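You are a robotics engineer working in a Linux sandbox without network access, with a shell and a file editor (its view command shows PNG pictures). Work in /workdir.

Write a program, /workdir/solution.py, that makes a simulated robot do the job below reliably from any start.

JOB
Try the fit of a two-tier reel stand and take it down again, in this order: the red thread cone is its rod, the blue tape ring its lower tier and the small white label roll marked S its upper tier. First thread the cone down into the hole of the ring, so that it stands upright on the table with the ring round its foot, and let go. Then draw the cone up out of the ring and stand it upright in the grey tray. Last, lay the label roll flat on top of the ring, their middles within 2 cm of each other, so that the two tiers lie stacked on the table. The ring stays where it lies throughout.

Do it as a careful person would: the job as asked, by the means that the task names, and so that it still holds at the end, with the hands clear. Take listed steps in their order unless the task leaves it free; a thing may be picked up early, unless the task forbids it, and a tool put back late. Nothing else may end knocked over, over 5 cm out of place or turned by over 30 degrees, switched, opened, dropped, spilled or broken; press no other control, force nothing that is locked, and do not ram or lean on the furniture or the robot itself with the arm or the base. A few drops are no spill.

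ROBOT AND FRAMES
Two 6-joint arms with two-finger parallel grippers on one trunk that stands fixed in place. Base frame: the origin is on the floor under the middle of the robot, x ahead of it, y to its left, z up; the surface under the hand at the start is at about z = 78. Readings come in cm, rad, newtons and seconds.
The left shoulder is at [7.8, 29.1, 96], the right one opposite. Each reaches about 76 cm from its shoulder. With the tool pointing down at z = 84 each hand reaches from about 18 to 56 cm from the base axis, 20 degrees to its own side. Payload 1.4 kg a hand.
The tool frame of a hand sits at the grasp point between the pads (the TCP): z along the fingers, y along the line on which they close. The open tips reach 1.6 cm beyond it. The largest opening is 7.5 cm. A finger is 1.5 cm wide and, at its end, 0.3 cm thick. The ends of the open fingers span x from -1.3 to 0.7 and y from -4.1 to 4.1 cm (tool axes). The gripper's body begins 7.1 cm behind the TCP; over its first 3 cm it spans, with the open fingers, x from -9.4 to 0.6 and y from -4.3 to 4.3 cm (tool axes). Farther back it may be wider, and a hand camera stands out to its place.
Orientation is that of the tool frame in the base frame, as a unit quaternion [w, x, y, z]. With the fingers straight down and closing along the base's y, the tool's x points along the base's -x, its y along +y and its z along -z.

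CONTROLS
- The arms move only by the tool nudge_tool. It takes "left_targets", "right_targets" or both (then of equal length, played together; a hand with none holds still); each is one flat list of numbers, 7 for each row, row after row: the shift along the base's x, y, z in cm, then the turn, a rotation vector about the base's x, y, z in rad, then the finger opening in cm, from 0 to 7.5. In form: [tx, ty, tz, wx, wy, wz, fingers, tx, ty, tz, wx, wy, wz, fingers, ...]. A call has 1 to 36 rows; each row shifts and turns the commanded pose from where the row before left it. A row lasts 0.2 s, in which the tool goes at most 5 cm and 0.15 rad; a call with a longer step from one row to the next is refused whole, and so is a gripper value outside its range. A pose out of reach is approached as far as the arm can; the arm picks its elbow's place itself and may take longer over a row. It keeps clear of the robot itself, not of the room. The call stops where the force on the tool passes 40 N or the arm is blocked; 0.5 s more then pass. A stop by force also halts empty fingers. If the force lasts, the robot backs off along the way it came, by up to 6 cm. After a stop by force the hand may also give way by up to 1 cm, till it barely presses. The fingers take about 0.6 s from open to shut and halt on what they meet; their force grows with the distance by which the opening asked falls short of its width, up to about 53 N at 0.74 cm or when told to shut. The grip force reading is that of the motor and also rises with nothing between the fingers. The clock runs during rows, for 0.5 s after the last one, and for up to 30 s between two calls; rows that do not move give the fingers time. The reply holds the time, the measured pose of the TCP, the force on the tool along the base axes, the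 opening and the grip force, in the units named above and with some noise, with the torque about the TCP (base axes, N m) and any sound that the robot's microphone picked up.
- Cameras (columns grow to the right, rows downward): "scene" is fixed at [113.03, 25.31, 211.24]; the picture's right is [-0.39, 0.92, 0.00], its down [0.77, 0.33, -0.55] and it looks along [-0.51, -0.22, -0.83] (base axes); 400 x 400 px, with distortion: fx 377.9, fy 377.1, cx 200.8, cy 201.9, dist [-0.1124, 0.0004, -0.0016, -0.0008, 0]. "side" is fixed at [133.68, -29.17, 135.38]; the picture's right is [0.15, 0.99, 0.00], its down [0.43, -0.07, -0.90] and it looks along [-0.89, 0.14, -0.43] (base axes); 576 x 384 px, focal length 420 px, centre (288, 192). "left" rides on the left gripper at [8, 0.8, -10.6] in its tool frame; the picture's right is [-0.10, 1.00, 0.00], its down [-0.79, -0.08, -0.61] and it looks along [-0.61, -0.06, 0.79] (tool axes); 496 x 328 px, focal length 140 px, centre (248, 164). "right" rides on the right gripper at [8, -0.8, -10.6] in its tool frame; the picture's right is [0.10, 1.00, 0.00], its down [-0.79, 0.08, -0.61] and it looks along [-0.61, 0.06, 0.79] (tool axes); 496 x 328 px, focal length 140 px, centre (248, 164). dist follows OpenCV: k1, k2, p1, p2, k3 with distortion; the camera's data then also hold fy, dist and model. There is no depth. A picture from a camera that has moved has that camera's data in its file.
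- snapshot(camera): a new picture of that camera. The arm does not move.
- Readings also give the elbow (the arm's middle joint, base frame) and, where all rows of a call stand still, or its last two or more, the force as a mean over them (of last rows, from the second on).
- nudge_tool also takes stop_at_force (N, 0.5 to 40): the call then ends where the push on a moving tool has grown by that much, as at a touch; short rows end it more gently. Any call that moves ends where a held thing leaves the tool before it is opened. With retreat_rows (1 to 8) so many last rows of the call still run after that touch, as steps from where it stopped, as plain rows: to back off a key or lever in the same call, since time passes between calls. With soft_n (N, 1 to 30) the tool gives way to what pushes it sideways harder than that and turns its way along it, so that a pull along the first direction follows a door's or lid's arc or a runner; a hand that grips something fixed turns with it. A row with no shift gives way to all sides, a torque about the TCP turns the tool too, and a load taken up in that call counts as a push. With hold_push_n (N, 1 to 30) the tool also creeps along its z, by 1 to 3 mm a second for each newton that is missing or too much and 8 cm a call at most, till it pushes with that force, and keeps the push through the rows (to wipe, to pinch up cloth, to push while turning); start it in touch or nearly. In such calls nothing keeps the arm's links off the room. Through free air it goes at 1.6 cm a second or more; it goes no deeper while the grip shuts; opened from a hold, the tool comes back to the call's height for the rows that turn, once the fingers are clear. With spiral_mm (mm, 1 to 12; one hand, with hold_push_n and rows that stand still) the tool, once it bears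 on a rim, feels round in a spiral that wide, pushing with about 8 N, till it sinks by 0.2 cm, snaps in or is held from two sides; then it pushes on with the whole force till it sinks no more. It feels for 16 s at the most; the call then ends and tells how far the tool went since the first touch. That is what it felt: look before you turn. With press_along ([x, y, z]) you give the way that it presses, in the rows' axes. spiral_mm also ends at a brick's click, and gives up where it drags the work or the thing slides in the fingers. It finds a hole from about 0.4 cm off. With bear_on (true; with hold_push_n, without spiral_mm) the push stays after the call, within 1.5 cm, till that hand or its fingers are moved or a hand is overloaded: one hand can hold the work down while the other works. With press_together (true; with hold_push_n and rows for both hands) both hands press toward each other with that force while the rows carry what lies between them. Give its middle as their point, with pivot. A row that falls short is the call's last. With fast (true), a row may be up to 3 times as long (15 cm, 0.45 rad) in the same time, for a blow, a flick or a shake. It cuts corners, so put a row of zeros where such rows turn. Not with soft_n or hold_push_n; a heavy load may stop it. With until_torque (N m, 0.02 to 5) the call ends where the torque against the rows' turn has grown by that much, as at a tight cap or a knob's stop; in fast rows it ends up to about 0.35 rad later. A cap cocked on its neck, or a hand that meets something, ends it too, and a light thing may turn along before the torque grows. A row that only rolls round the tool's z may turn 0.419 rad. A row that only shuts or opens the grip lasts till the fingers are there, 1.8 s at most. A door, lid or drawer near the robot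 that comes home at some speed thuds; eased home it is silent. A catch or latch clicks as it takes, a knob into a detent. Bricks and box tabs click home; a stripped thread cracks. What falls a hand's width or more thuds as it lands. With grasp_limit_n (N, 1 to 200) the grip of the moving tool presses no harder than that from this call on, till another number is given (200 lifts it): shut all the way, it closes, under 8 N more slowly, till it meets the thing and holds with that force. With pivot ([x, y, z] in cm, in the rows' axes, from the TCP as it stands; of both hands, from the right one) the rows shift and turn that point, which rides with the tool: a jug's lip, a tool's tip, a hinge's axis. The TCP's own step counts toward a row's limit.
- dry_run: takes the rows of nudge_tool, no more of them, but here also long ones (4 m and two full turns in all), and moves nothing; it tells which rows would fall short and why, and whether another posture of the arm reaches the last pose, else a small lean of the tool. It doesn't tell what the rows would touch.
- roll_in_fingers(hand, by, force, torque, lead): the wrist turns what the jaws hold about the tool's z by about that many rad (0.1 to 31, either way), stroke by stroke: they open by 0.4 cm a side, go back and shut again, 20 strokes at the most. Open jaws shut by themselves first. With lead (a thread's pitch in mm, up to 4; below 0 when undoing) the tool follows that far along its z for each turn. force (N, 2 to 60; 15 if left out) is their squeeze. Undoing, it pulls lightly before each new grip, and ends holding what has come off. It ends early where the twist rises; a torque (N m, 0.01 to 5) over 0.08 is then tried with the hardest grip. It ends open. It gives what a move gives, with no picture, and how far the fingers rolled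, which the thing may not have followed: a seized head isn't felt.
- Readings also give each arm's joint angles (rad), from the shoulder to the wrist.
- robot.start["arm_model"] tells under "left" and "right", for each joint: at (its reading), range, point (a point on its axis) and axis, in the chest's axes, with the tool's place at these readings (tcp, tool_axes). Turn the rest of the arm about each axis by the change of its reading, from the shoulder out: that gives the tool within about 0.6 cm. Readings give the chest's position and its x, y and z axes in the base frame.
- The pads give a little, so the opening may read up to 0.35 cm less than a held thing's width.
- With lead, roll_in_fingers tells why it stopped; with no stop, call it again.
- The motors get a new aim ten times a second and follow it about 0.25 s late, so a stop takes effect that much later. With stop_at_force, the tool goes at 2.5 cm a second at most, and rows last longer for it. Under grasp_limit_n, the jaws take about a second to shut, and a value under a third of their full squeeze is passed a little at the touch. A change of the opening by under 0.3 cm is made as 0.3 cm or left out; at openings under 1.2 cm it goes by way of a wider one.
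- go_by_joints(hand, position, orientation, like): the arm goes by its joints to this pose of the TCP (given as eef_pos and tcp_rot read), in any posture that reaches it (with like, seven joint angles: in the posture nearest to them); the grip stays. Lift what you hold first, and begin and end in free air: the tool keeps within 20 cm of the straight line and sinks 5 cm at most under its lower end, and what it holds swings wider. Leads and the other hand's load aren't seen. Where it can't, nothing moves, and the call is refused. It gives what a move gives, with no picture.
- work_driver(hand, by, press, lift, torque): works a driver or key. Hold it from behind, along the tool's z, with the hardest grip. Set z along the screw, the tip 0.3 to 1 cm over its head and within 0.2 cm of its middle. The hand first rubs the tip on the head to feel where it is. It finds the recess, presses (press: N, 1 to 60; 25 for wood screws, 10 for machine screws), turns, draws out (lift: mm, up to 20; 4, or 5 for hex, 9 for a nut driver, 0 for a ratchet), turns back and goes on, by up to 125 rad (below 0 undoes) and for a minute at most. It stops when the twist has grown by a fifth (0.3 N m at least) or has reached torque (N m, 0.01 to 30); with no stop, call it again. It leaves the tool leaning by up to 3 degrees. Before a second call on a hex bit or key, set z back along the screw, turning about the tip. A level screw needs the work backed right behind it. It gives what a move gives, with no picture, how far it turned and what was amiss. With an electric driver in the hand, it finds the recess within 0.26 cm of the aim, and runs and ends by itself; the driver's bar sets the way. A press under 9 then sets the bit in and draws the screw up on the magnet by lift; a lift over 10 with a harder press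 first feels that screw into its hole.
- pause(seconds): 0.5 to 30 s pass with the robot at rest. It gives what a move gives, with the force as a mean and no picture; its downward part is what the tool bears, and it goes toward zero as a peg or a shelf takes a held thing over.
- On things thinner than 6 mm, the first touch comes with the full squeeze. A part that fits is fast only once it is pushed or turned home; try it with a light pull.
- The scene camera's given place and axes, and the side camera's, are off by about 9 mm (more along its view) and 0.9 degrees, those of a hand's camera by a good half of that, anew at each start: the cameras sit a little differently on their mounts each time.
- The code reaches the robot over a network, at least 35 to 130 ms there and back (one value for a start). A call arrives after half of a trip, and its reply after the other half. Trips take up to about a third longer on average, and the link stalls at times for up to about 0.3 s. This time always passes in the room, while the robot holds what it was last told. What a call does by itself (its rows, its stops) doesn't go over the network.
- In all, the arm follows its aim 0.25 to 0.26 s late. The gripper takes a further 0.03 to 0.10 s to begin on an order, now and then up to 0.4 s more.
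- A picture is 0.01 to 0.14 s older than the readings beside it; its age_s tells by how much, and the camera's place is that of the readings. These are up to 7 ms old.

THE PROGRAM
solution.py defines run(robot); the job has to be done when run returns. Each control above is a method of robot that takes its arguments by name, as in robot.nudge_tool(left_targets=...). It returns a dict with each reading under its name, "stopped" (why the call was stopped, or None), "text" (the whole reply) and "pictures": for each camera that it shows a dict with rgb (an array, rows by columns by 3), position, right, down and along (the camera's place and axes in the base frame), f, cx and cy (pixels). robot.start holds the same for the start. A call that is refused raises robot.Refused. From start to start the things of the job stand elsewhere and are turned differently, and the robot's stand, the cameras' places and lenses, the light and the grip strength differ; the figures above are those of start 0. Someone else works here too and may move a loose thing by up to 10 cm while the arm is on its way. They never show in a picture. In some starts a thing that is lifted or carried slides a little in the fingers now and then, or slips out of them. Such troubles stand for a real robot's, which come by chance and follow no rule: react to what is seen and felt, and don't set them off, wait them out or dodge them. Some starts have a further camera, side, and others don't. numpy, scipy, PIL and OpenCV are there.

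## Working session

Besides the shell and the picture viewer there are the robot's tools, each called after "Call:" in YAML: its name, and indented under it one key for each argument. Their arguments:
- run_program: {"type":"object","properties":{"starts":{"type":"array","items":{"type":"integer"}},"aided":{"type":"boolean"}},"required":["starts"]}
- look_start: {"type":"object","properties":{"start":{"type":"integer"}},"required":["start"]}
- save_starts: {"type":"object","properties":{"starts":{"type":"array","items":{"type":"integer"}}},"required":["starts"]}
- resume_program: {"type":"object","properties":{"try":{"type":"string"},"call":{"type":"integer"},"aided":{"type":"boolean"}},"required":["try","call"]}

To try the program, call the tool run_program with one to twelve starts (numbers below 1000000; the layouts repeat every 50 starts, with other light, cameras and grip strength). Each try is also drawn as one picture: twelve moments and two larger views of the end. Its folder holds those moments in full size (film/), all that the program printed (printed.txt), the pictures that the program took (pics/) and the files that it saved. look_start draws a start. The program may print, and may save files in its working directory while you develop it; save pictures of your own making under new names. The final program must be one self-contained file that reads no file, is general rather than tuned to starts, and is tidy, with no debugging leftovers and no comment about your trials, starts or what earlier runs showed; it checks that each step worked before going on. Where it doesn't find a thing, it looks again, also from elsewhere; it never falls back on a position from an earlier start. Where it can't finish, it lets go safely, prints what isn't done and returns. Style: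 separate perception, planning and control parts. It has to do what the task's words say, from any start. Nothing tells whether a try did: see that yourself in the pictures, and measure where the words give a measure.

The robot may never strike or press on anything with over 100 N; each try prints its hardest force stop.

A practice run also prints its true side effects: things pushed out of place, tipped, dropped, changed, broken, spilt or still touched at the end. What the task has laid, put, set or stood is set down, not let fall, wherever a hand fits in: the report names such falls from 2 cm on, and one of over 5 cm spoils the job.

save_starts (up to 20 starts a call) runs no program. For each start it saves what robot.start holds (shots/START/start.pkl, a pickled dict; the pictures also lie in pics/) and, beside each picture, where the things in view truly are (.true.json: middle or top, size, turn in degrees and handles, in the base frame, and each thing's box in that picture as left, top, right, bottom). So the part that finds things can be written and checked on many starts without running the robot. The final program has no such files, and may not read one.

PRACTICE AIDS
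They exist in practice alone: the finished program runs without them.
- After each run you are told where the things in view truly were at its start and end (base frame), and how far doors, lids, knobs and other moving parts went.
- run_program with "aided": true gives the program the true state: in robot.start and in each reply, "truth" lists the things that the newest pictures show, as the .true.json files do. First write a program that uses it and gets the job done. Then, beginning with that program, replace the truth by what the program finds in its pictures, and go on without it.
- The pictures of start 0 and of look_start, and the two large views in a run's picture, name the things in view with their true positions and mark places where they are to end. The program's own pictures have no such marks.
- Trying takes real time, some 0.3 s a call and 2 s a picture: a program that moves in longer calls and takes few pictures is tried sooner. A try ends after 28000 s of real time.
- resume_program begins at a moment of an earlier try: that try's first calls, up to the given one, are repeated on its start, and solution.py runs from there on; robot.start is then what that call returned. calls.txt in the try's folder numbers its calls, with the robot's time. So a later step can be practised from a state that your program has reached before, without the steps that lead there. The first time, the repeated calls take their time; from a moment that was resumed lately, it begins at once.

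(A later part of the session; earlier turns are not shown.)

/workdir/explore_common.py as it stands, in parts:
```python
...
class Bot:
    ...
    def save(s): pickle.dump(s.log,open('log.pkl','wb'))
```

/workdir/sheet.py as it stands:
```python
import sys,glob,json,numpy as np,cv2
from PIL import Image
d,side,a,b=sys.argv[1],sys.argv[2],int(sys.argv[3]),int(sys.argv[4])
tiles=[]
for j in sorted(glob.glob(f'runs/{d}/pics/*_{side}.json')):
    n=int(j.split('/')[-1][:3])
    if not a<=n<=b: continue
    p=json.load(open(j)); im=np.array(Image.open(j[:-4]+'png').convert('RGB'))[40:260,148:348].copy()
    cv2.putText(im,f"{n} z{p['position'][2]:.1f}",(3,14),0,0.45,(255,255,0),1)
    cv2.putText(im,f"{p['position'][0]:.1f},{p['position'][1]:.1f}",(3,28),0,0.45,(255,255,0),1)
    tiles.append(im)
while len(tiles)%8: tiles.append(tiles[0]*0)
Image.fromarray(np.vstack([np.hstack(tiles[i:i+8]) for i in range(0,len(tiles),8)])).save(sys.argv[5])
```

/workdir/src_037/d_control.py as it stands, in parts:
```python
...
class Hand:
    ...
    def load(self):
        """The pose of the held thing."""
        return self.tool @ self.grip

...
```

Call:
run_program:
  starts: [40,41,42,43,44,45,46,47,48,49]
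  aided: false

```text
start 40: the program ran to its end; ended at 206 s after 203 calls; force stops 0; side effects: none; picture: runs/037_start40/film.png
truly, at the start (base frame, cm): thread cone middle [42.2, 11.6, 83.9], turned 151.0 degrees; olive table leaf top [46.5, -8.0, 78.0], turned -90.0 degrees; label tray top [49.6, 33.1, 78.4], turned 33.0 degrees; label roll middle [42.0, -37.0, 80.9], turned -93.0 degrees; masking tape middle [46.8, -10.1, 79.2], turned -90.0 degrees; sorting tray middle [49.6, 33.1, 80.0], turned 33.0 degrees
truly, at the end (base frame, cm): thread cone middle [50.6, 33.2, 84.3], turned -173.0 degrees; olive table leaf top [46.5, -8.0, 78.0], turned -90.0 degrees; label tray top [49.6, 33.1, 78.4], turned 33.0 degrees; label roll middle [47.2, -10.6, 83.4], turned -55.0 degrees; masking tape middle [46.8, -10.1, 79.2], turned -90.0 degrees; sorting tray middle [49.6, 33.1, 80.0], turned 33.0 degrees
Trying again: the thread cone has moved.

start 41: the program ran to its end; ended at 216 s after 204 calls; force stops 0; side effects: none; picture: runs/037_start41/film.png
truly, at the start (base frame, cm): thread cone middle [40.6, 24.0, 83.9], turned -63.0 degrees; olive table leaf top [46.5, -8.0, 78.0], turned -90.0 degrees; label tray top [55.0, 22.0, 78.4], turned -90.0 degrees; label roll middle [51.8, -32.8, 80.9], turned 34.0 degrees; masking tape middle [53.4, -5.1, 79.2], turned -90.0 degrees; sorting tray middle [55.0, 22.0, 80.0], turned -90.0 degrees
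truly, at the end (base frame, cm): thread cone middle [55.1, 22.3, 84.3], turned -62.0 degrees; olive table leaf top [46.5, -8.0, 78.0], turned -90.0 degrees; label tray top [55.0, 22.0, 78.4], turned -90.0 degrees; label roll middle [53.8, -5.1, 83.4], turned 68.0 degrees; masking tape middle [53.4, -5.1, 79.2], turned -90.0 degrees; sorting tray middle [55.0, 22.0, 80.0], turned -90.0 degrees

start 42: the program ran to its end; ended at 200 s after 201 calls; force stops 0; side effects: none; picture: runs/037_start42/film.png
truly, at the start (base frame, cm): thread cone middle [39.0, 9.1, 83.9], turned 52.0 degrees; olive table leaf top [46.5, -8.0, 78.0], turned -90.0 degrees; label tray top [51.0, 30.2, 78.4], turned -107.0 degrees; label roll middle [40.8, -25.6, 80.9], turned -116.0 degrees; masking tape middle [45.9, -8.7, 79.2], turned -90.0 degrees; sorting tray middle [51.0, 30.2, 80.0], turned -107.0 degrees
truly, at the end (base frame, cm): thread cone middle [51.3, 30.5, 84.3], turned 85.0 degrees; olive table leaf top [46.5, -8.0, 78.0], turned -90.0 degrees; label tray top [51.0, 30.2, 78.4], turned -107.0 degrees; label roll middle [46.1, -9.1, 83.4], turned -95.0 degrees; masking tape middle [45.9, -8.7, 79.2], turned -90.0 degrees; sorting tray middle [51.0, 30.2, 80.0], turned -107.0 degrees

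start 43: the program ran to its end; ended at 179 s after 183 calls; force stops 0; side effects: none; picture: runs/037_start43/film.png
truly, at the start (base frame, cm): thread cone middle [39.4, -1.7, 83.9], turned -30.0 degrees; olive table leaf top [46.5, -8.0, 78.0], turned -90.0 degrees; label tray top [41.3, 19.0, 78.4], turned 2.0 degrees; label roll middle [40.4, -21.3, 80.9], turned 162.0 degrees; masking tape middle [55.4, -6.1, 79.2], turned -90.0 degrees; sorting tray middle [41.3, 19.0, 80.0], turned 2.0 degrees
truly, at the end (base frame, cm): thread cone middle [42.0, 18.8, 84.3], turned -3.0 degrees; olive table leaf top [46.5, -8.0, 78.0], turned -90.0 degrees; label tray top [41.3, 19.0, 78.4], turned 2.0 degrees; label roll middle [55.5, -5.8, 83.4], turned 174.0 degrees; masking tape middle [55.3, -5.9, 79.2], turned -90.0 degrees; sorting tray middle [41.3, 19.0, 80.0], turned 2.0 degrees

start 44: the program ran to its end; ended at 200 s after 193 calls; force stops 0; side effects: none; picture: runs/037_start44/film.png
truly, at the start (base frame, cm): thread cone middle [37.2, 11.2, 83.9], turned 25.0 degrees; olive table leaf top [46.5, -13.0, 78.0], turned -90.0 degrees; label tray top [55.7, 27.3, 78.4], turned 78.0 degrees; label roll middle [44.9, -18.5, 80.9], turned 153.0 degrees; masking tape middle [54.5, -0.5, 79.2], turned -90.0 degrees; sorting tray middle [55.7, 27.3, 80.0], turned 78.0 degrees
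truly, at the end (base frame, cm): thread cone middle [55.8, 27.7, 84.3], turned 54.0 degrees; olive table leaf top [46.5, -13.0, 78.0], turned -90.0 degrees; label tray top [55.7, 27.3, 78.4], turned 78.0 degrees; label roll middle [54.7, -0.5, 83.4], turned 169.0 degrees; masking tape middle [54.5, -0.5, 79.2], turned -90.0 degrees; sorting tray middle [55.7, 27.3, 80.0], turned 78.0 degrees

start 45: the program ran to its end; ended at 213 s after 215 calls; force stops 0; side effects: none; picture: runs/037_start45/film.png
truly, at the start (base frame, cm): thread cone middle [42.6, 3.9, 83.9], turned -55.0 degrees; olive table leaf top [51.5, -13.0, 78.0], turned -90.0 degrees; label tray top [51.5, 21.1, 78.4], turned 80.0 degrees; label roll middle [58.2, -19.7, 80.9], turned 10.0 degrees; masking tape middle [54.7, -6.4, 79.2], turned -90.0 degrees; sorting tray middle [51.5, 21.1, 80.0], turned 80.0 degrees
truly, at the end (base frame, cm): thread cone middle [51.7, 21.4, 84.3], turned -30.0 degrees; olive table leaf top [51.5, -13.0, 78.0], turned -90.0 degrees; label tray top [51.5, 21.1, 78.4], turned 80.0 degrees; label roll middle [54.7, -6.3, 83.4], turned 26.0 degrees; masking tape middle [54.7, -6.4, 79.2], turned -90.0 degrees; sorting tray middle [51.5, 21.1, 80.0], turned 80.0 degrees
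Trying again: the fingers do not get round the label roll.

start 46: the program ran to its end; ended at 206 s after 201 calls; force stops 0; side effects: none; picture: runs/037_start46/film.png
truly, at the start (base frame, cm): thread cone middle [41.1, 5.9, 83.9], turned 15.0 degrees; olive table leaf top [46.5, -8.0, 78.0], turned -90.0 degrees; label tray top [52.4, 28.3, 78.4], turned -33.0 degrees; label roll middle [39.2, -21.8, 80.9], turned 35.0 degrees; masking tape middle [53.7, -4.5, 79.2], turned -90.0 degrees; sorting tray middle [52.4, 28.3, 80.0], turned -33.0 degrees
truly, at the end (base frame, cm): thread cone middle [51.9, 28.1, 84.3], turned 49.0 degrees; olive table leaf top [46.5, -8.0, 78.0], turned -90.0 degrees; label tray top [52.4, 28.3, 78.4], turned -33.0 degrees; label roll middle [54.8, -4.3, 83.4], turned 49.0 degrees; masking tape middle [53.7, -4.5, 79.2], turned -90.0 degrees; sorting tray middle [52.4, 28.3, 80.0], turned -33.0 degrees

start 47: the program ran to its end; ended at 212 s after 190 calls; force stops 0; side effects: none; picture: runs/037_start47/film.png
truly, at the start (base frame, cm): thread cone middle [45.6, 1.9, 83.9], turned -171.0 degrees; olive table leaf top [46.5, -8.0, 78.0], turned -90.0 degrees; label tray top [49.5, 23.3, 78.4], turned -67.0 degrees; label roll middle [56.9, -28.2, 80.9], turned 110.0 degrees; masking tape middle [56.4, -11.7, 79.2], turned -90.0 degrees; sorting tray middle [49.5, 23.3, 80.0], turned -67.0 degrees
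truly, at the end (base frame, cm): thread cone middle [49.5, 23.1, 84.3], turned -141.0 degrees; olive table leaf top [46.5, -8.0, 78.0], turned -90.0 degrees; label tray top [49.5, 23.3, 78.4], turned -67.0 degrees; label roll middle [56.3, -11.5, 83.4], turned 128.0 degrees; masking tape middle [56.4, -11.7, 79.2], turned -90.0 degrees; sorting tray middle [49.5, 23.3, 80.0], turned -67.0 degrees

start 48: the program ran to its end; ended at 229 s after 205 calls; force stops 0; side effects: none; picture: runs/037_start48/film.png
truly, at the start (base frame, cm): thread cone middle [37.7, 18.7, 83.9], turned -169.0 degrees; olive table leaf top [41.5, -3.0, 78.0], turned -90.0 degrees; label tray top [50.9, 37.2, 78.4], turned 155.0 degrees; label roll middle [33.4, -22.6, 80.9], turned -103.0 degrees; masking tape middle [34.5, 2.5, 79.2], turned -90.0 degrees; sorting tray middle [50.9, 37.2, 80.0], turned 155.0 degrees
truly, at the end (base frame, cm): thread cone middle [50.4, 39.3, 84.3], turned -138.0 degrees; olive table leaf top [41.5, -3.0, 78.0], turned -90.0 degrees; label tray top [50.9, 37.2, 78.4], turned 155.0 degrees; label roll middle [35.2, 2.4, 83.4], turned -52.0 degrees; masking tape middle [34.5, 2.5, 79.2], turned -90.0 degrees; sorting tray middle [50.9, 37.2, 80.0], turned 155.0 degrees
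Trying again: the label roll has moved.

start 49: the program ran to its end; ended at 191 s after 186 calls; force stops 0; side effects: none; picture: runs/037_start49/film.png
truly, at the start (base frame, cm): thread cone middle [37.4, -7.9, 83.9], turned -166.0 degrees; olive table leaf top [46.5, -13.0, 78.0], turned -90.0 degrees; label tray top [42.0, 13.9, 78.4], turned 7.0 degrees; label roll middle [53.1, -44.6, 80.9], turned -12.0 degrees; masking tape middle [52.3, -13.8, 79.2], turned -90.0 degrees; sorting tray middle [42.0, 13.9, 80.0], turned 7.0 degrees
truly, at the end (base frame, cm): thread cone middle [41.4, 13.9, 84.3], turned -139.0 degrees; olive table leaf top [46.5, -13.0, 78.0], turned -90.0 degrees; label tray top [42.0, 13.9, 78.4], turned 7.0 degrees; label roll middle [52.2, -13.6, 83.4], turned 23.0 degrees; masking tape middle [52.3, -13.7, 79.2], turned -90.0 degrees; sorting tray middle [42.0, 13.9, 80.0], turned 7.0 degrees
truly, parts that move: iron heat dial turns from 0 (shut) to 240 (open) degrees: 180 at the start, 180 to 180 on the way, 180 at the end
```

```bash
cd /workdir && python3 inring.py 037 >/dev/null; python3 - <<'E'
import glob,json,numpy as np,cv2
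from PIL import Image
rows=[];ends=[]
for s in range(40,50):
    d=f'runs/037_start{s}'
    js=sorted(glob.glob(d+'/pics/*_right.json'))[-8:]
    t=[]
    for j in js:
        p=json.load(open(j)); im=np.array(Image.open(j[:-4]+'png').convert('RGB'))[50:200,150:350].copy()
        cv2.putText(im,f"{s}:{j.split('/')[-1][:3]} z{p['position'][2]:.1f}",(3,12),0,0.42,(255,255,0),1); t.append(im)
    rows.append(np.hstack(t))
    im=np.array(Image.open(sorted(glob.glob(d+'/film/*.png'))[-1]).convert('RGB'))
    im=cv2.resize(im,(320,320)); cv2.putText(im,str(s),(4,18),0,0.6,(255,255,0),2); ends.append(im)
Image.fromarray(np.vstack(rows)).save('v/rel.png')
Image.fromarray(np.vstack([np.hstack(ends[:5]),np.hstack(ends[5:])])).save('v/ends.png')
E
python3 sheet.py 037_start45 right 100 260 v/s45.png
```

```text
(no output)
```

View /workdir/v/inring.png

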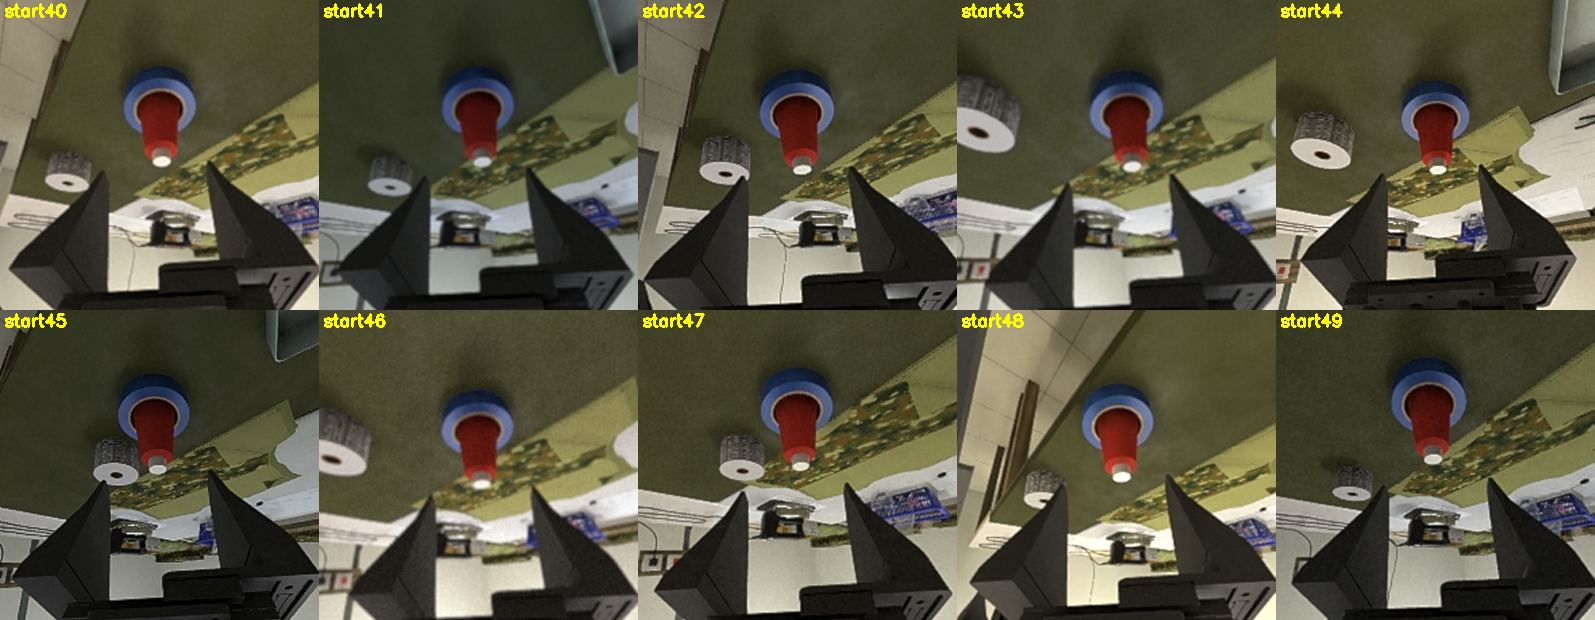

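View /workdir/v/rel.png

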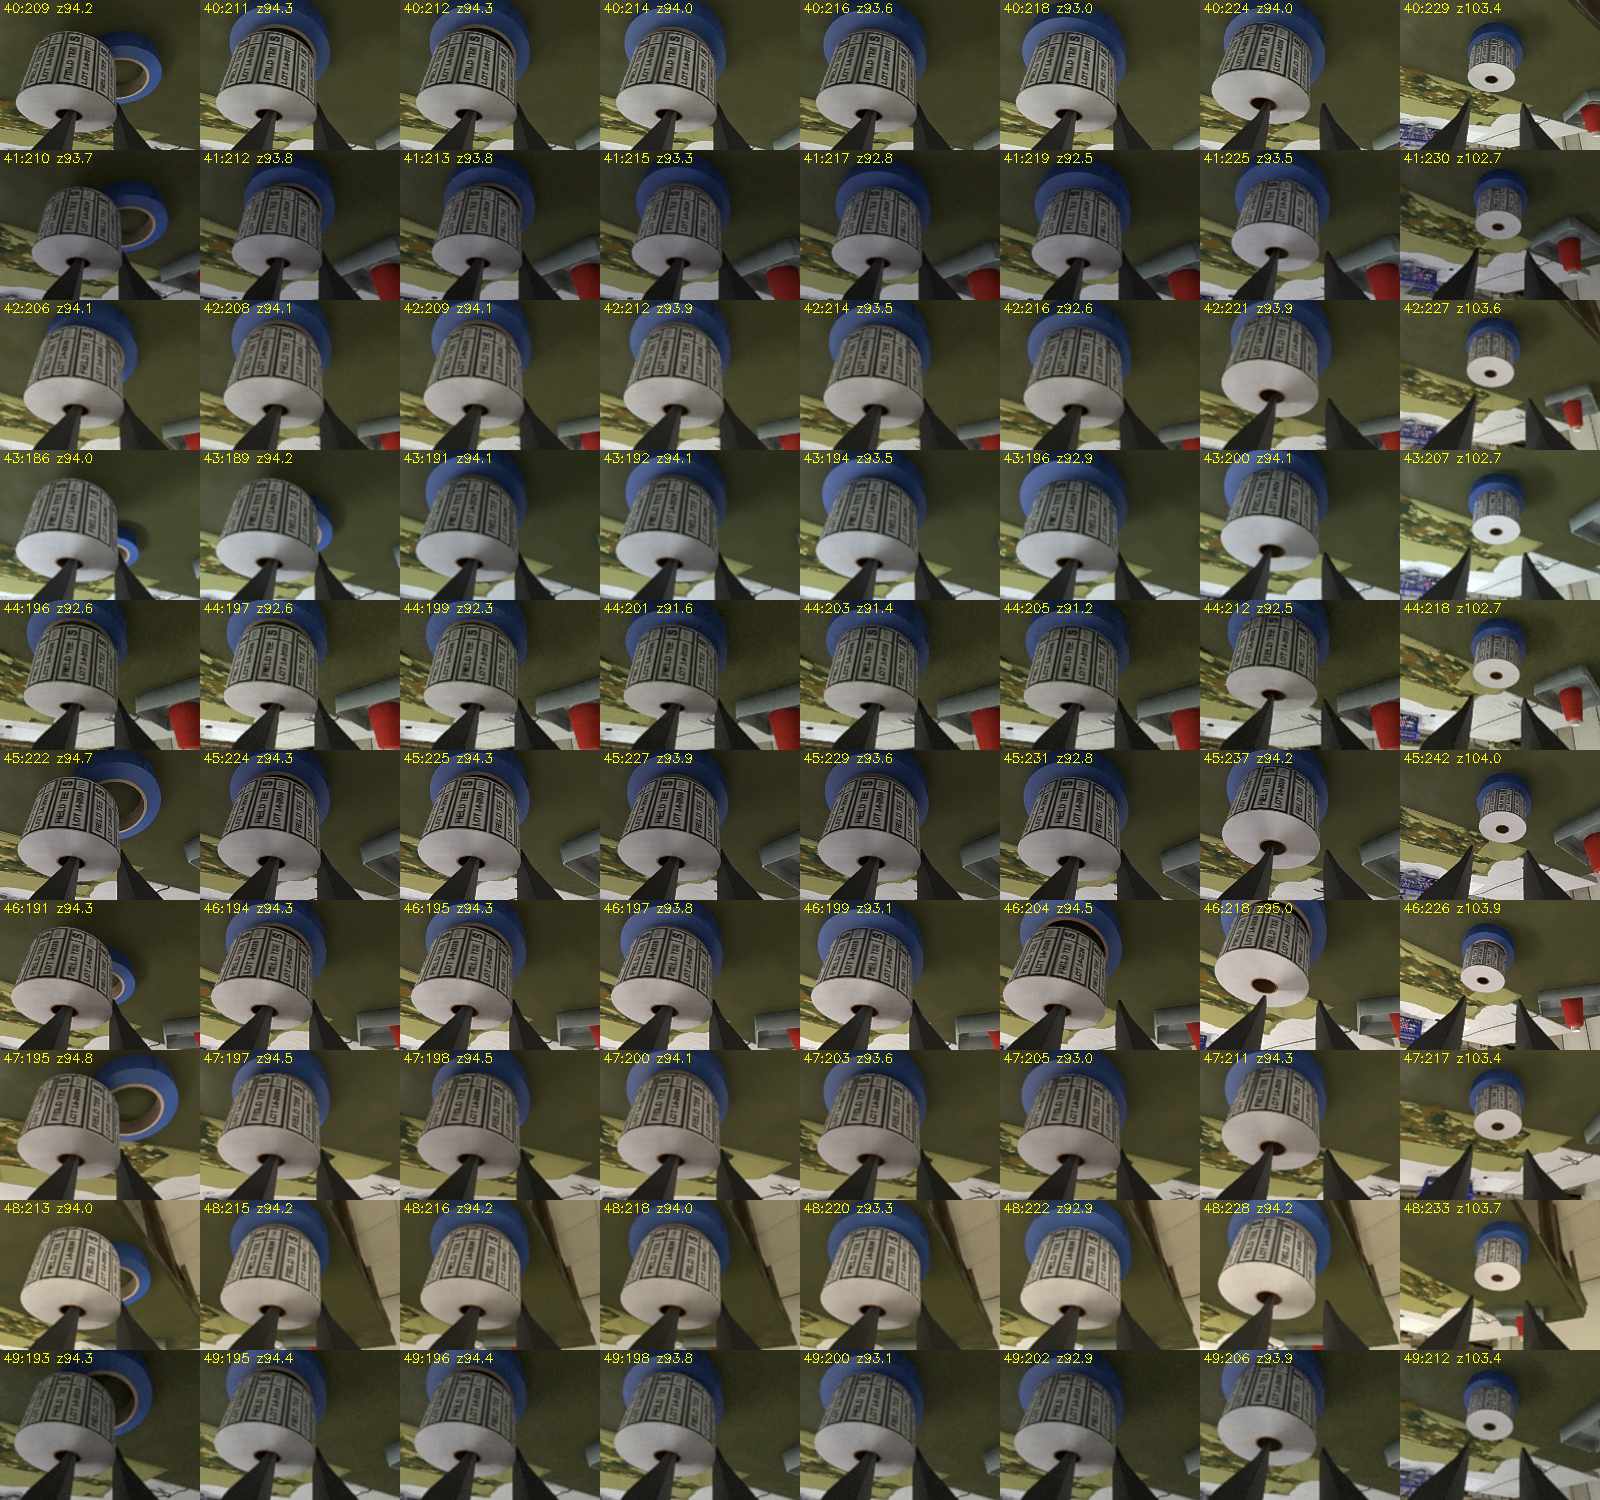

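View /workdir/v/ends.png

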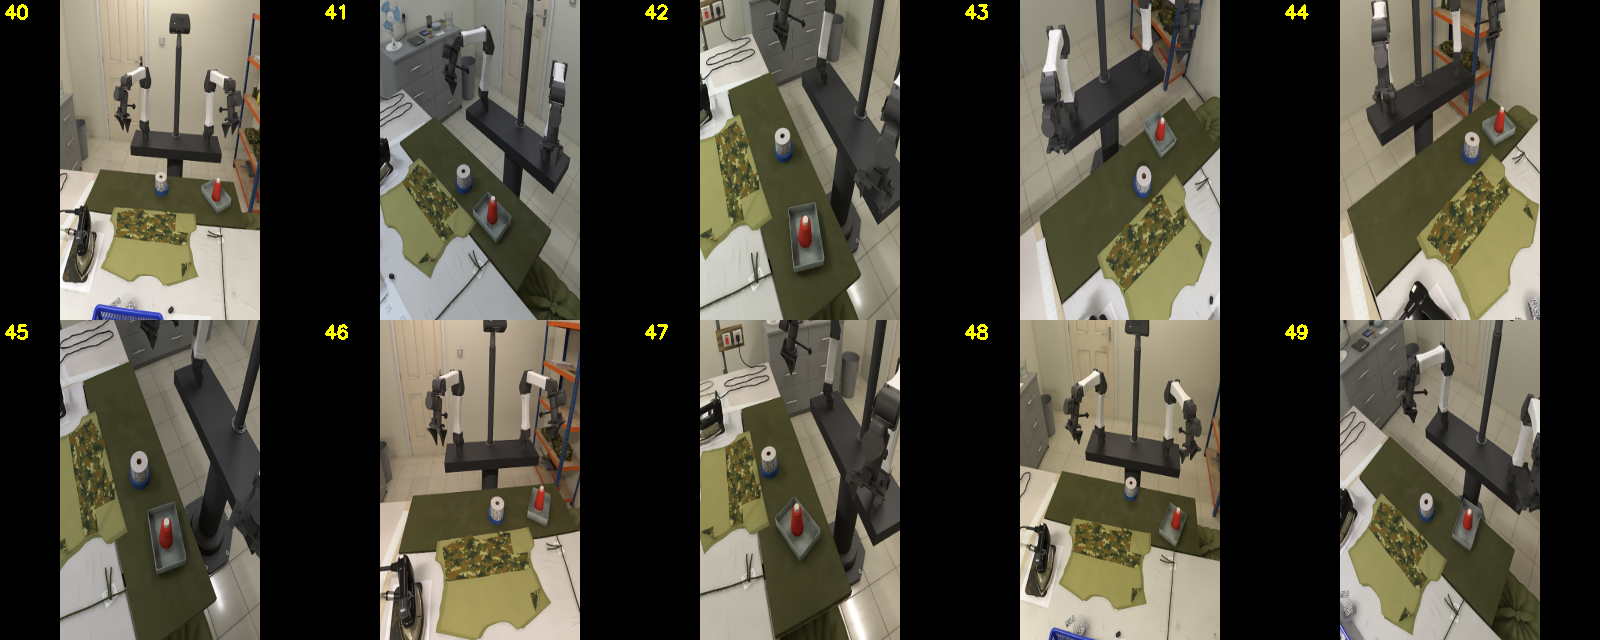

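View /workdir/v/s45.png

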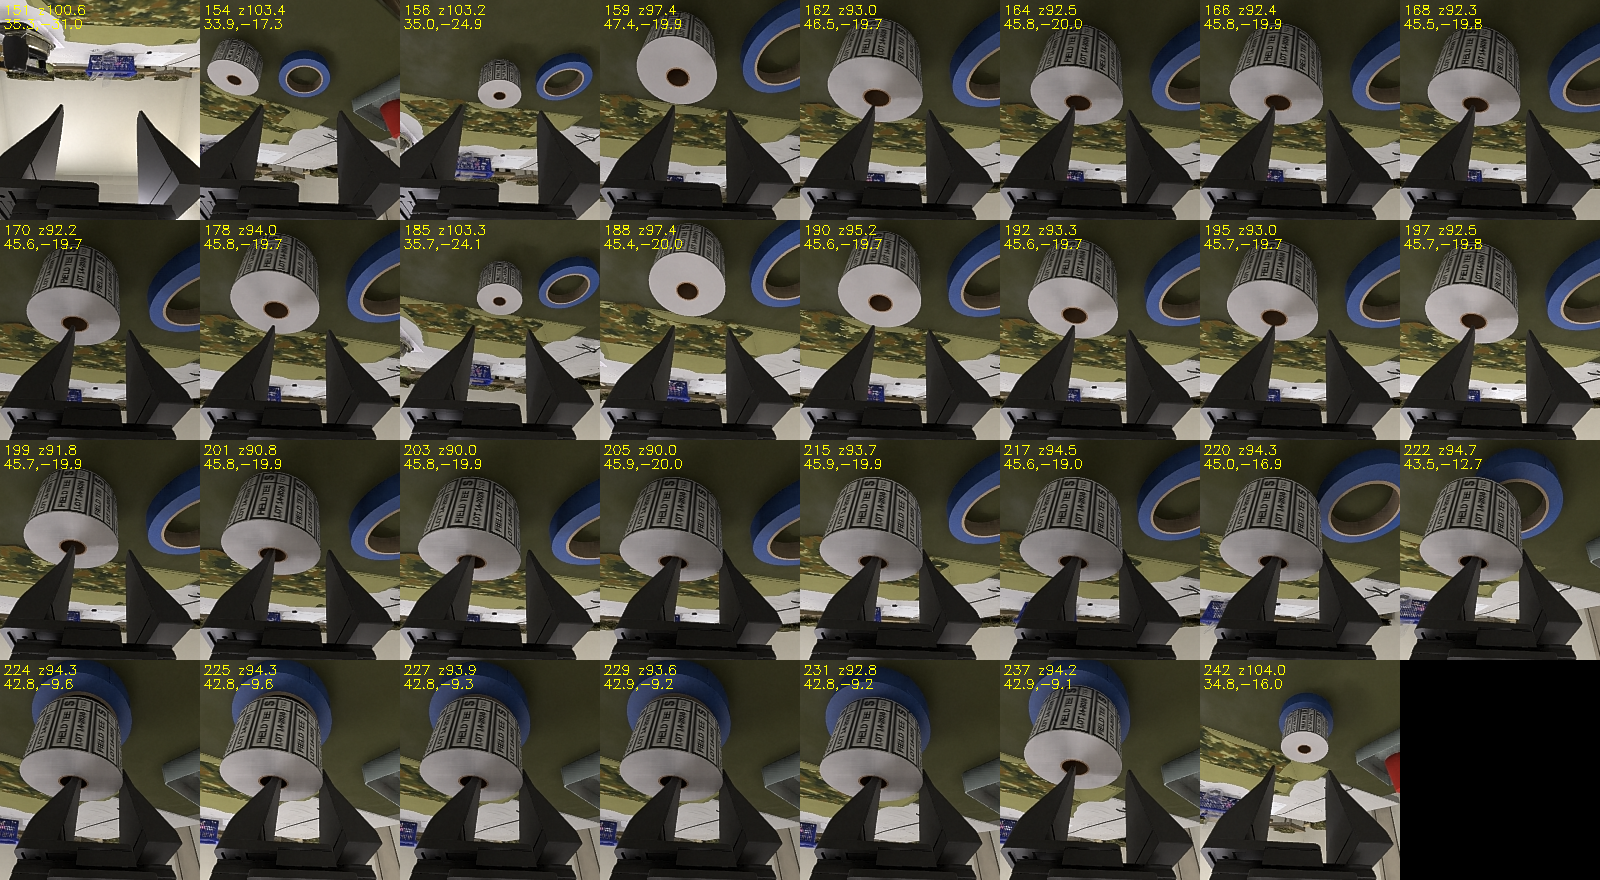

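```bash
cd /workdir && cmp solution.py final_037.py && echo same && python3 -m py_compile solution.py && echo compiles && wc -l solution.py && grep -nE "truth|open\(|pickle|\.json" solution.py | head
```

```text
same
compiles
1340 solution.py
```

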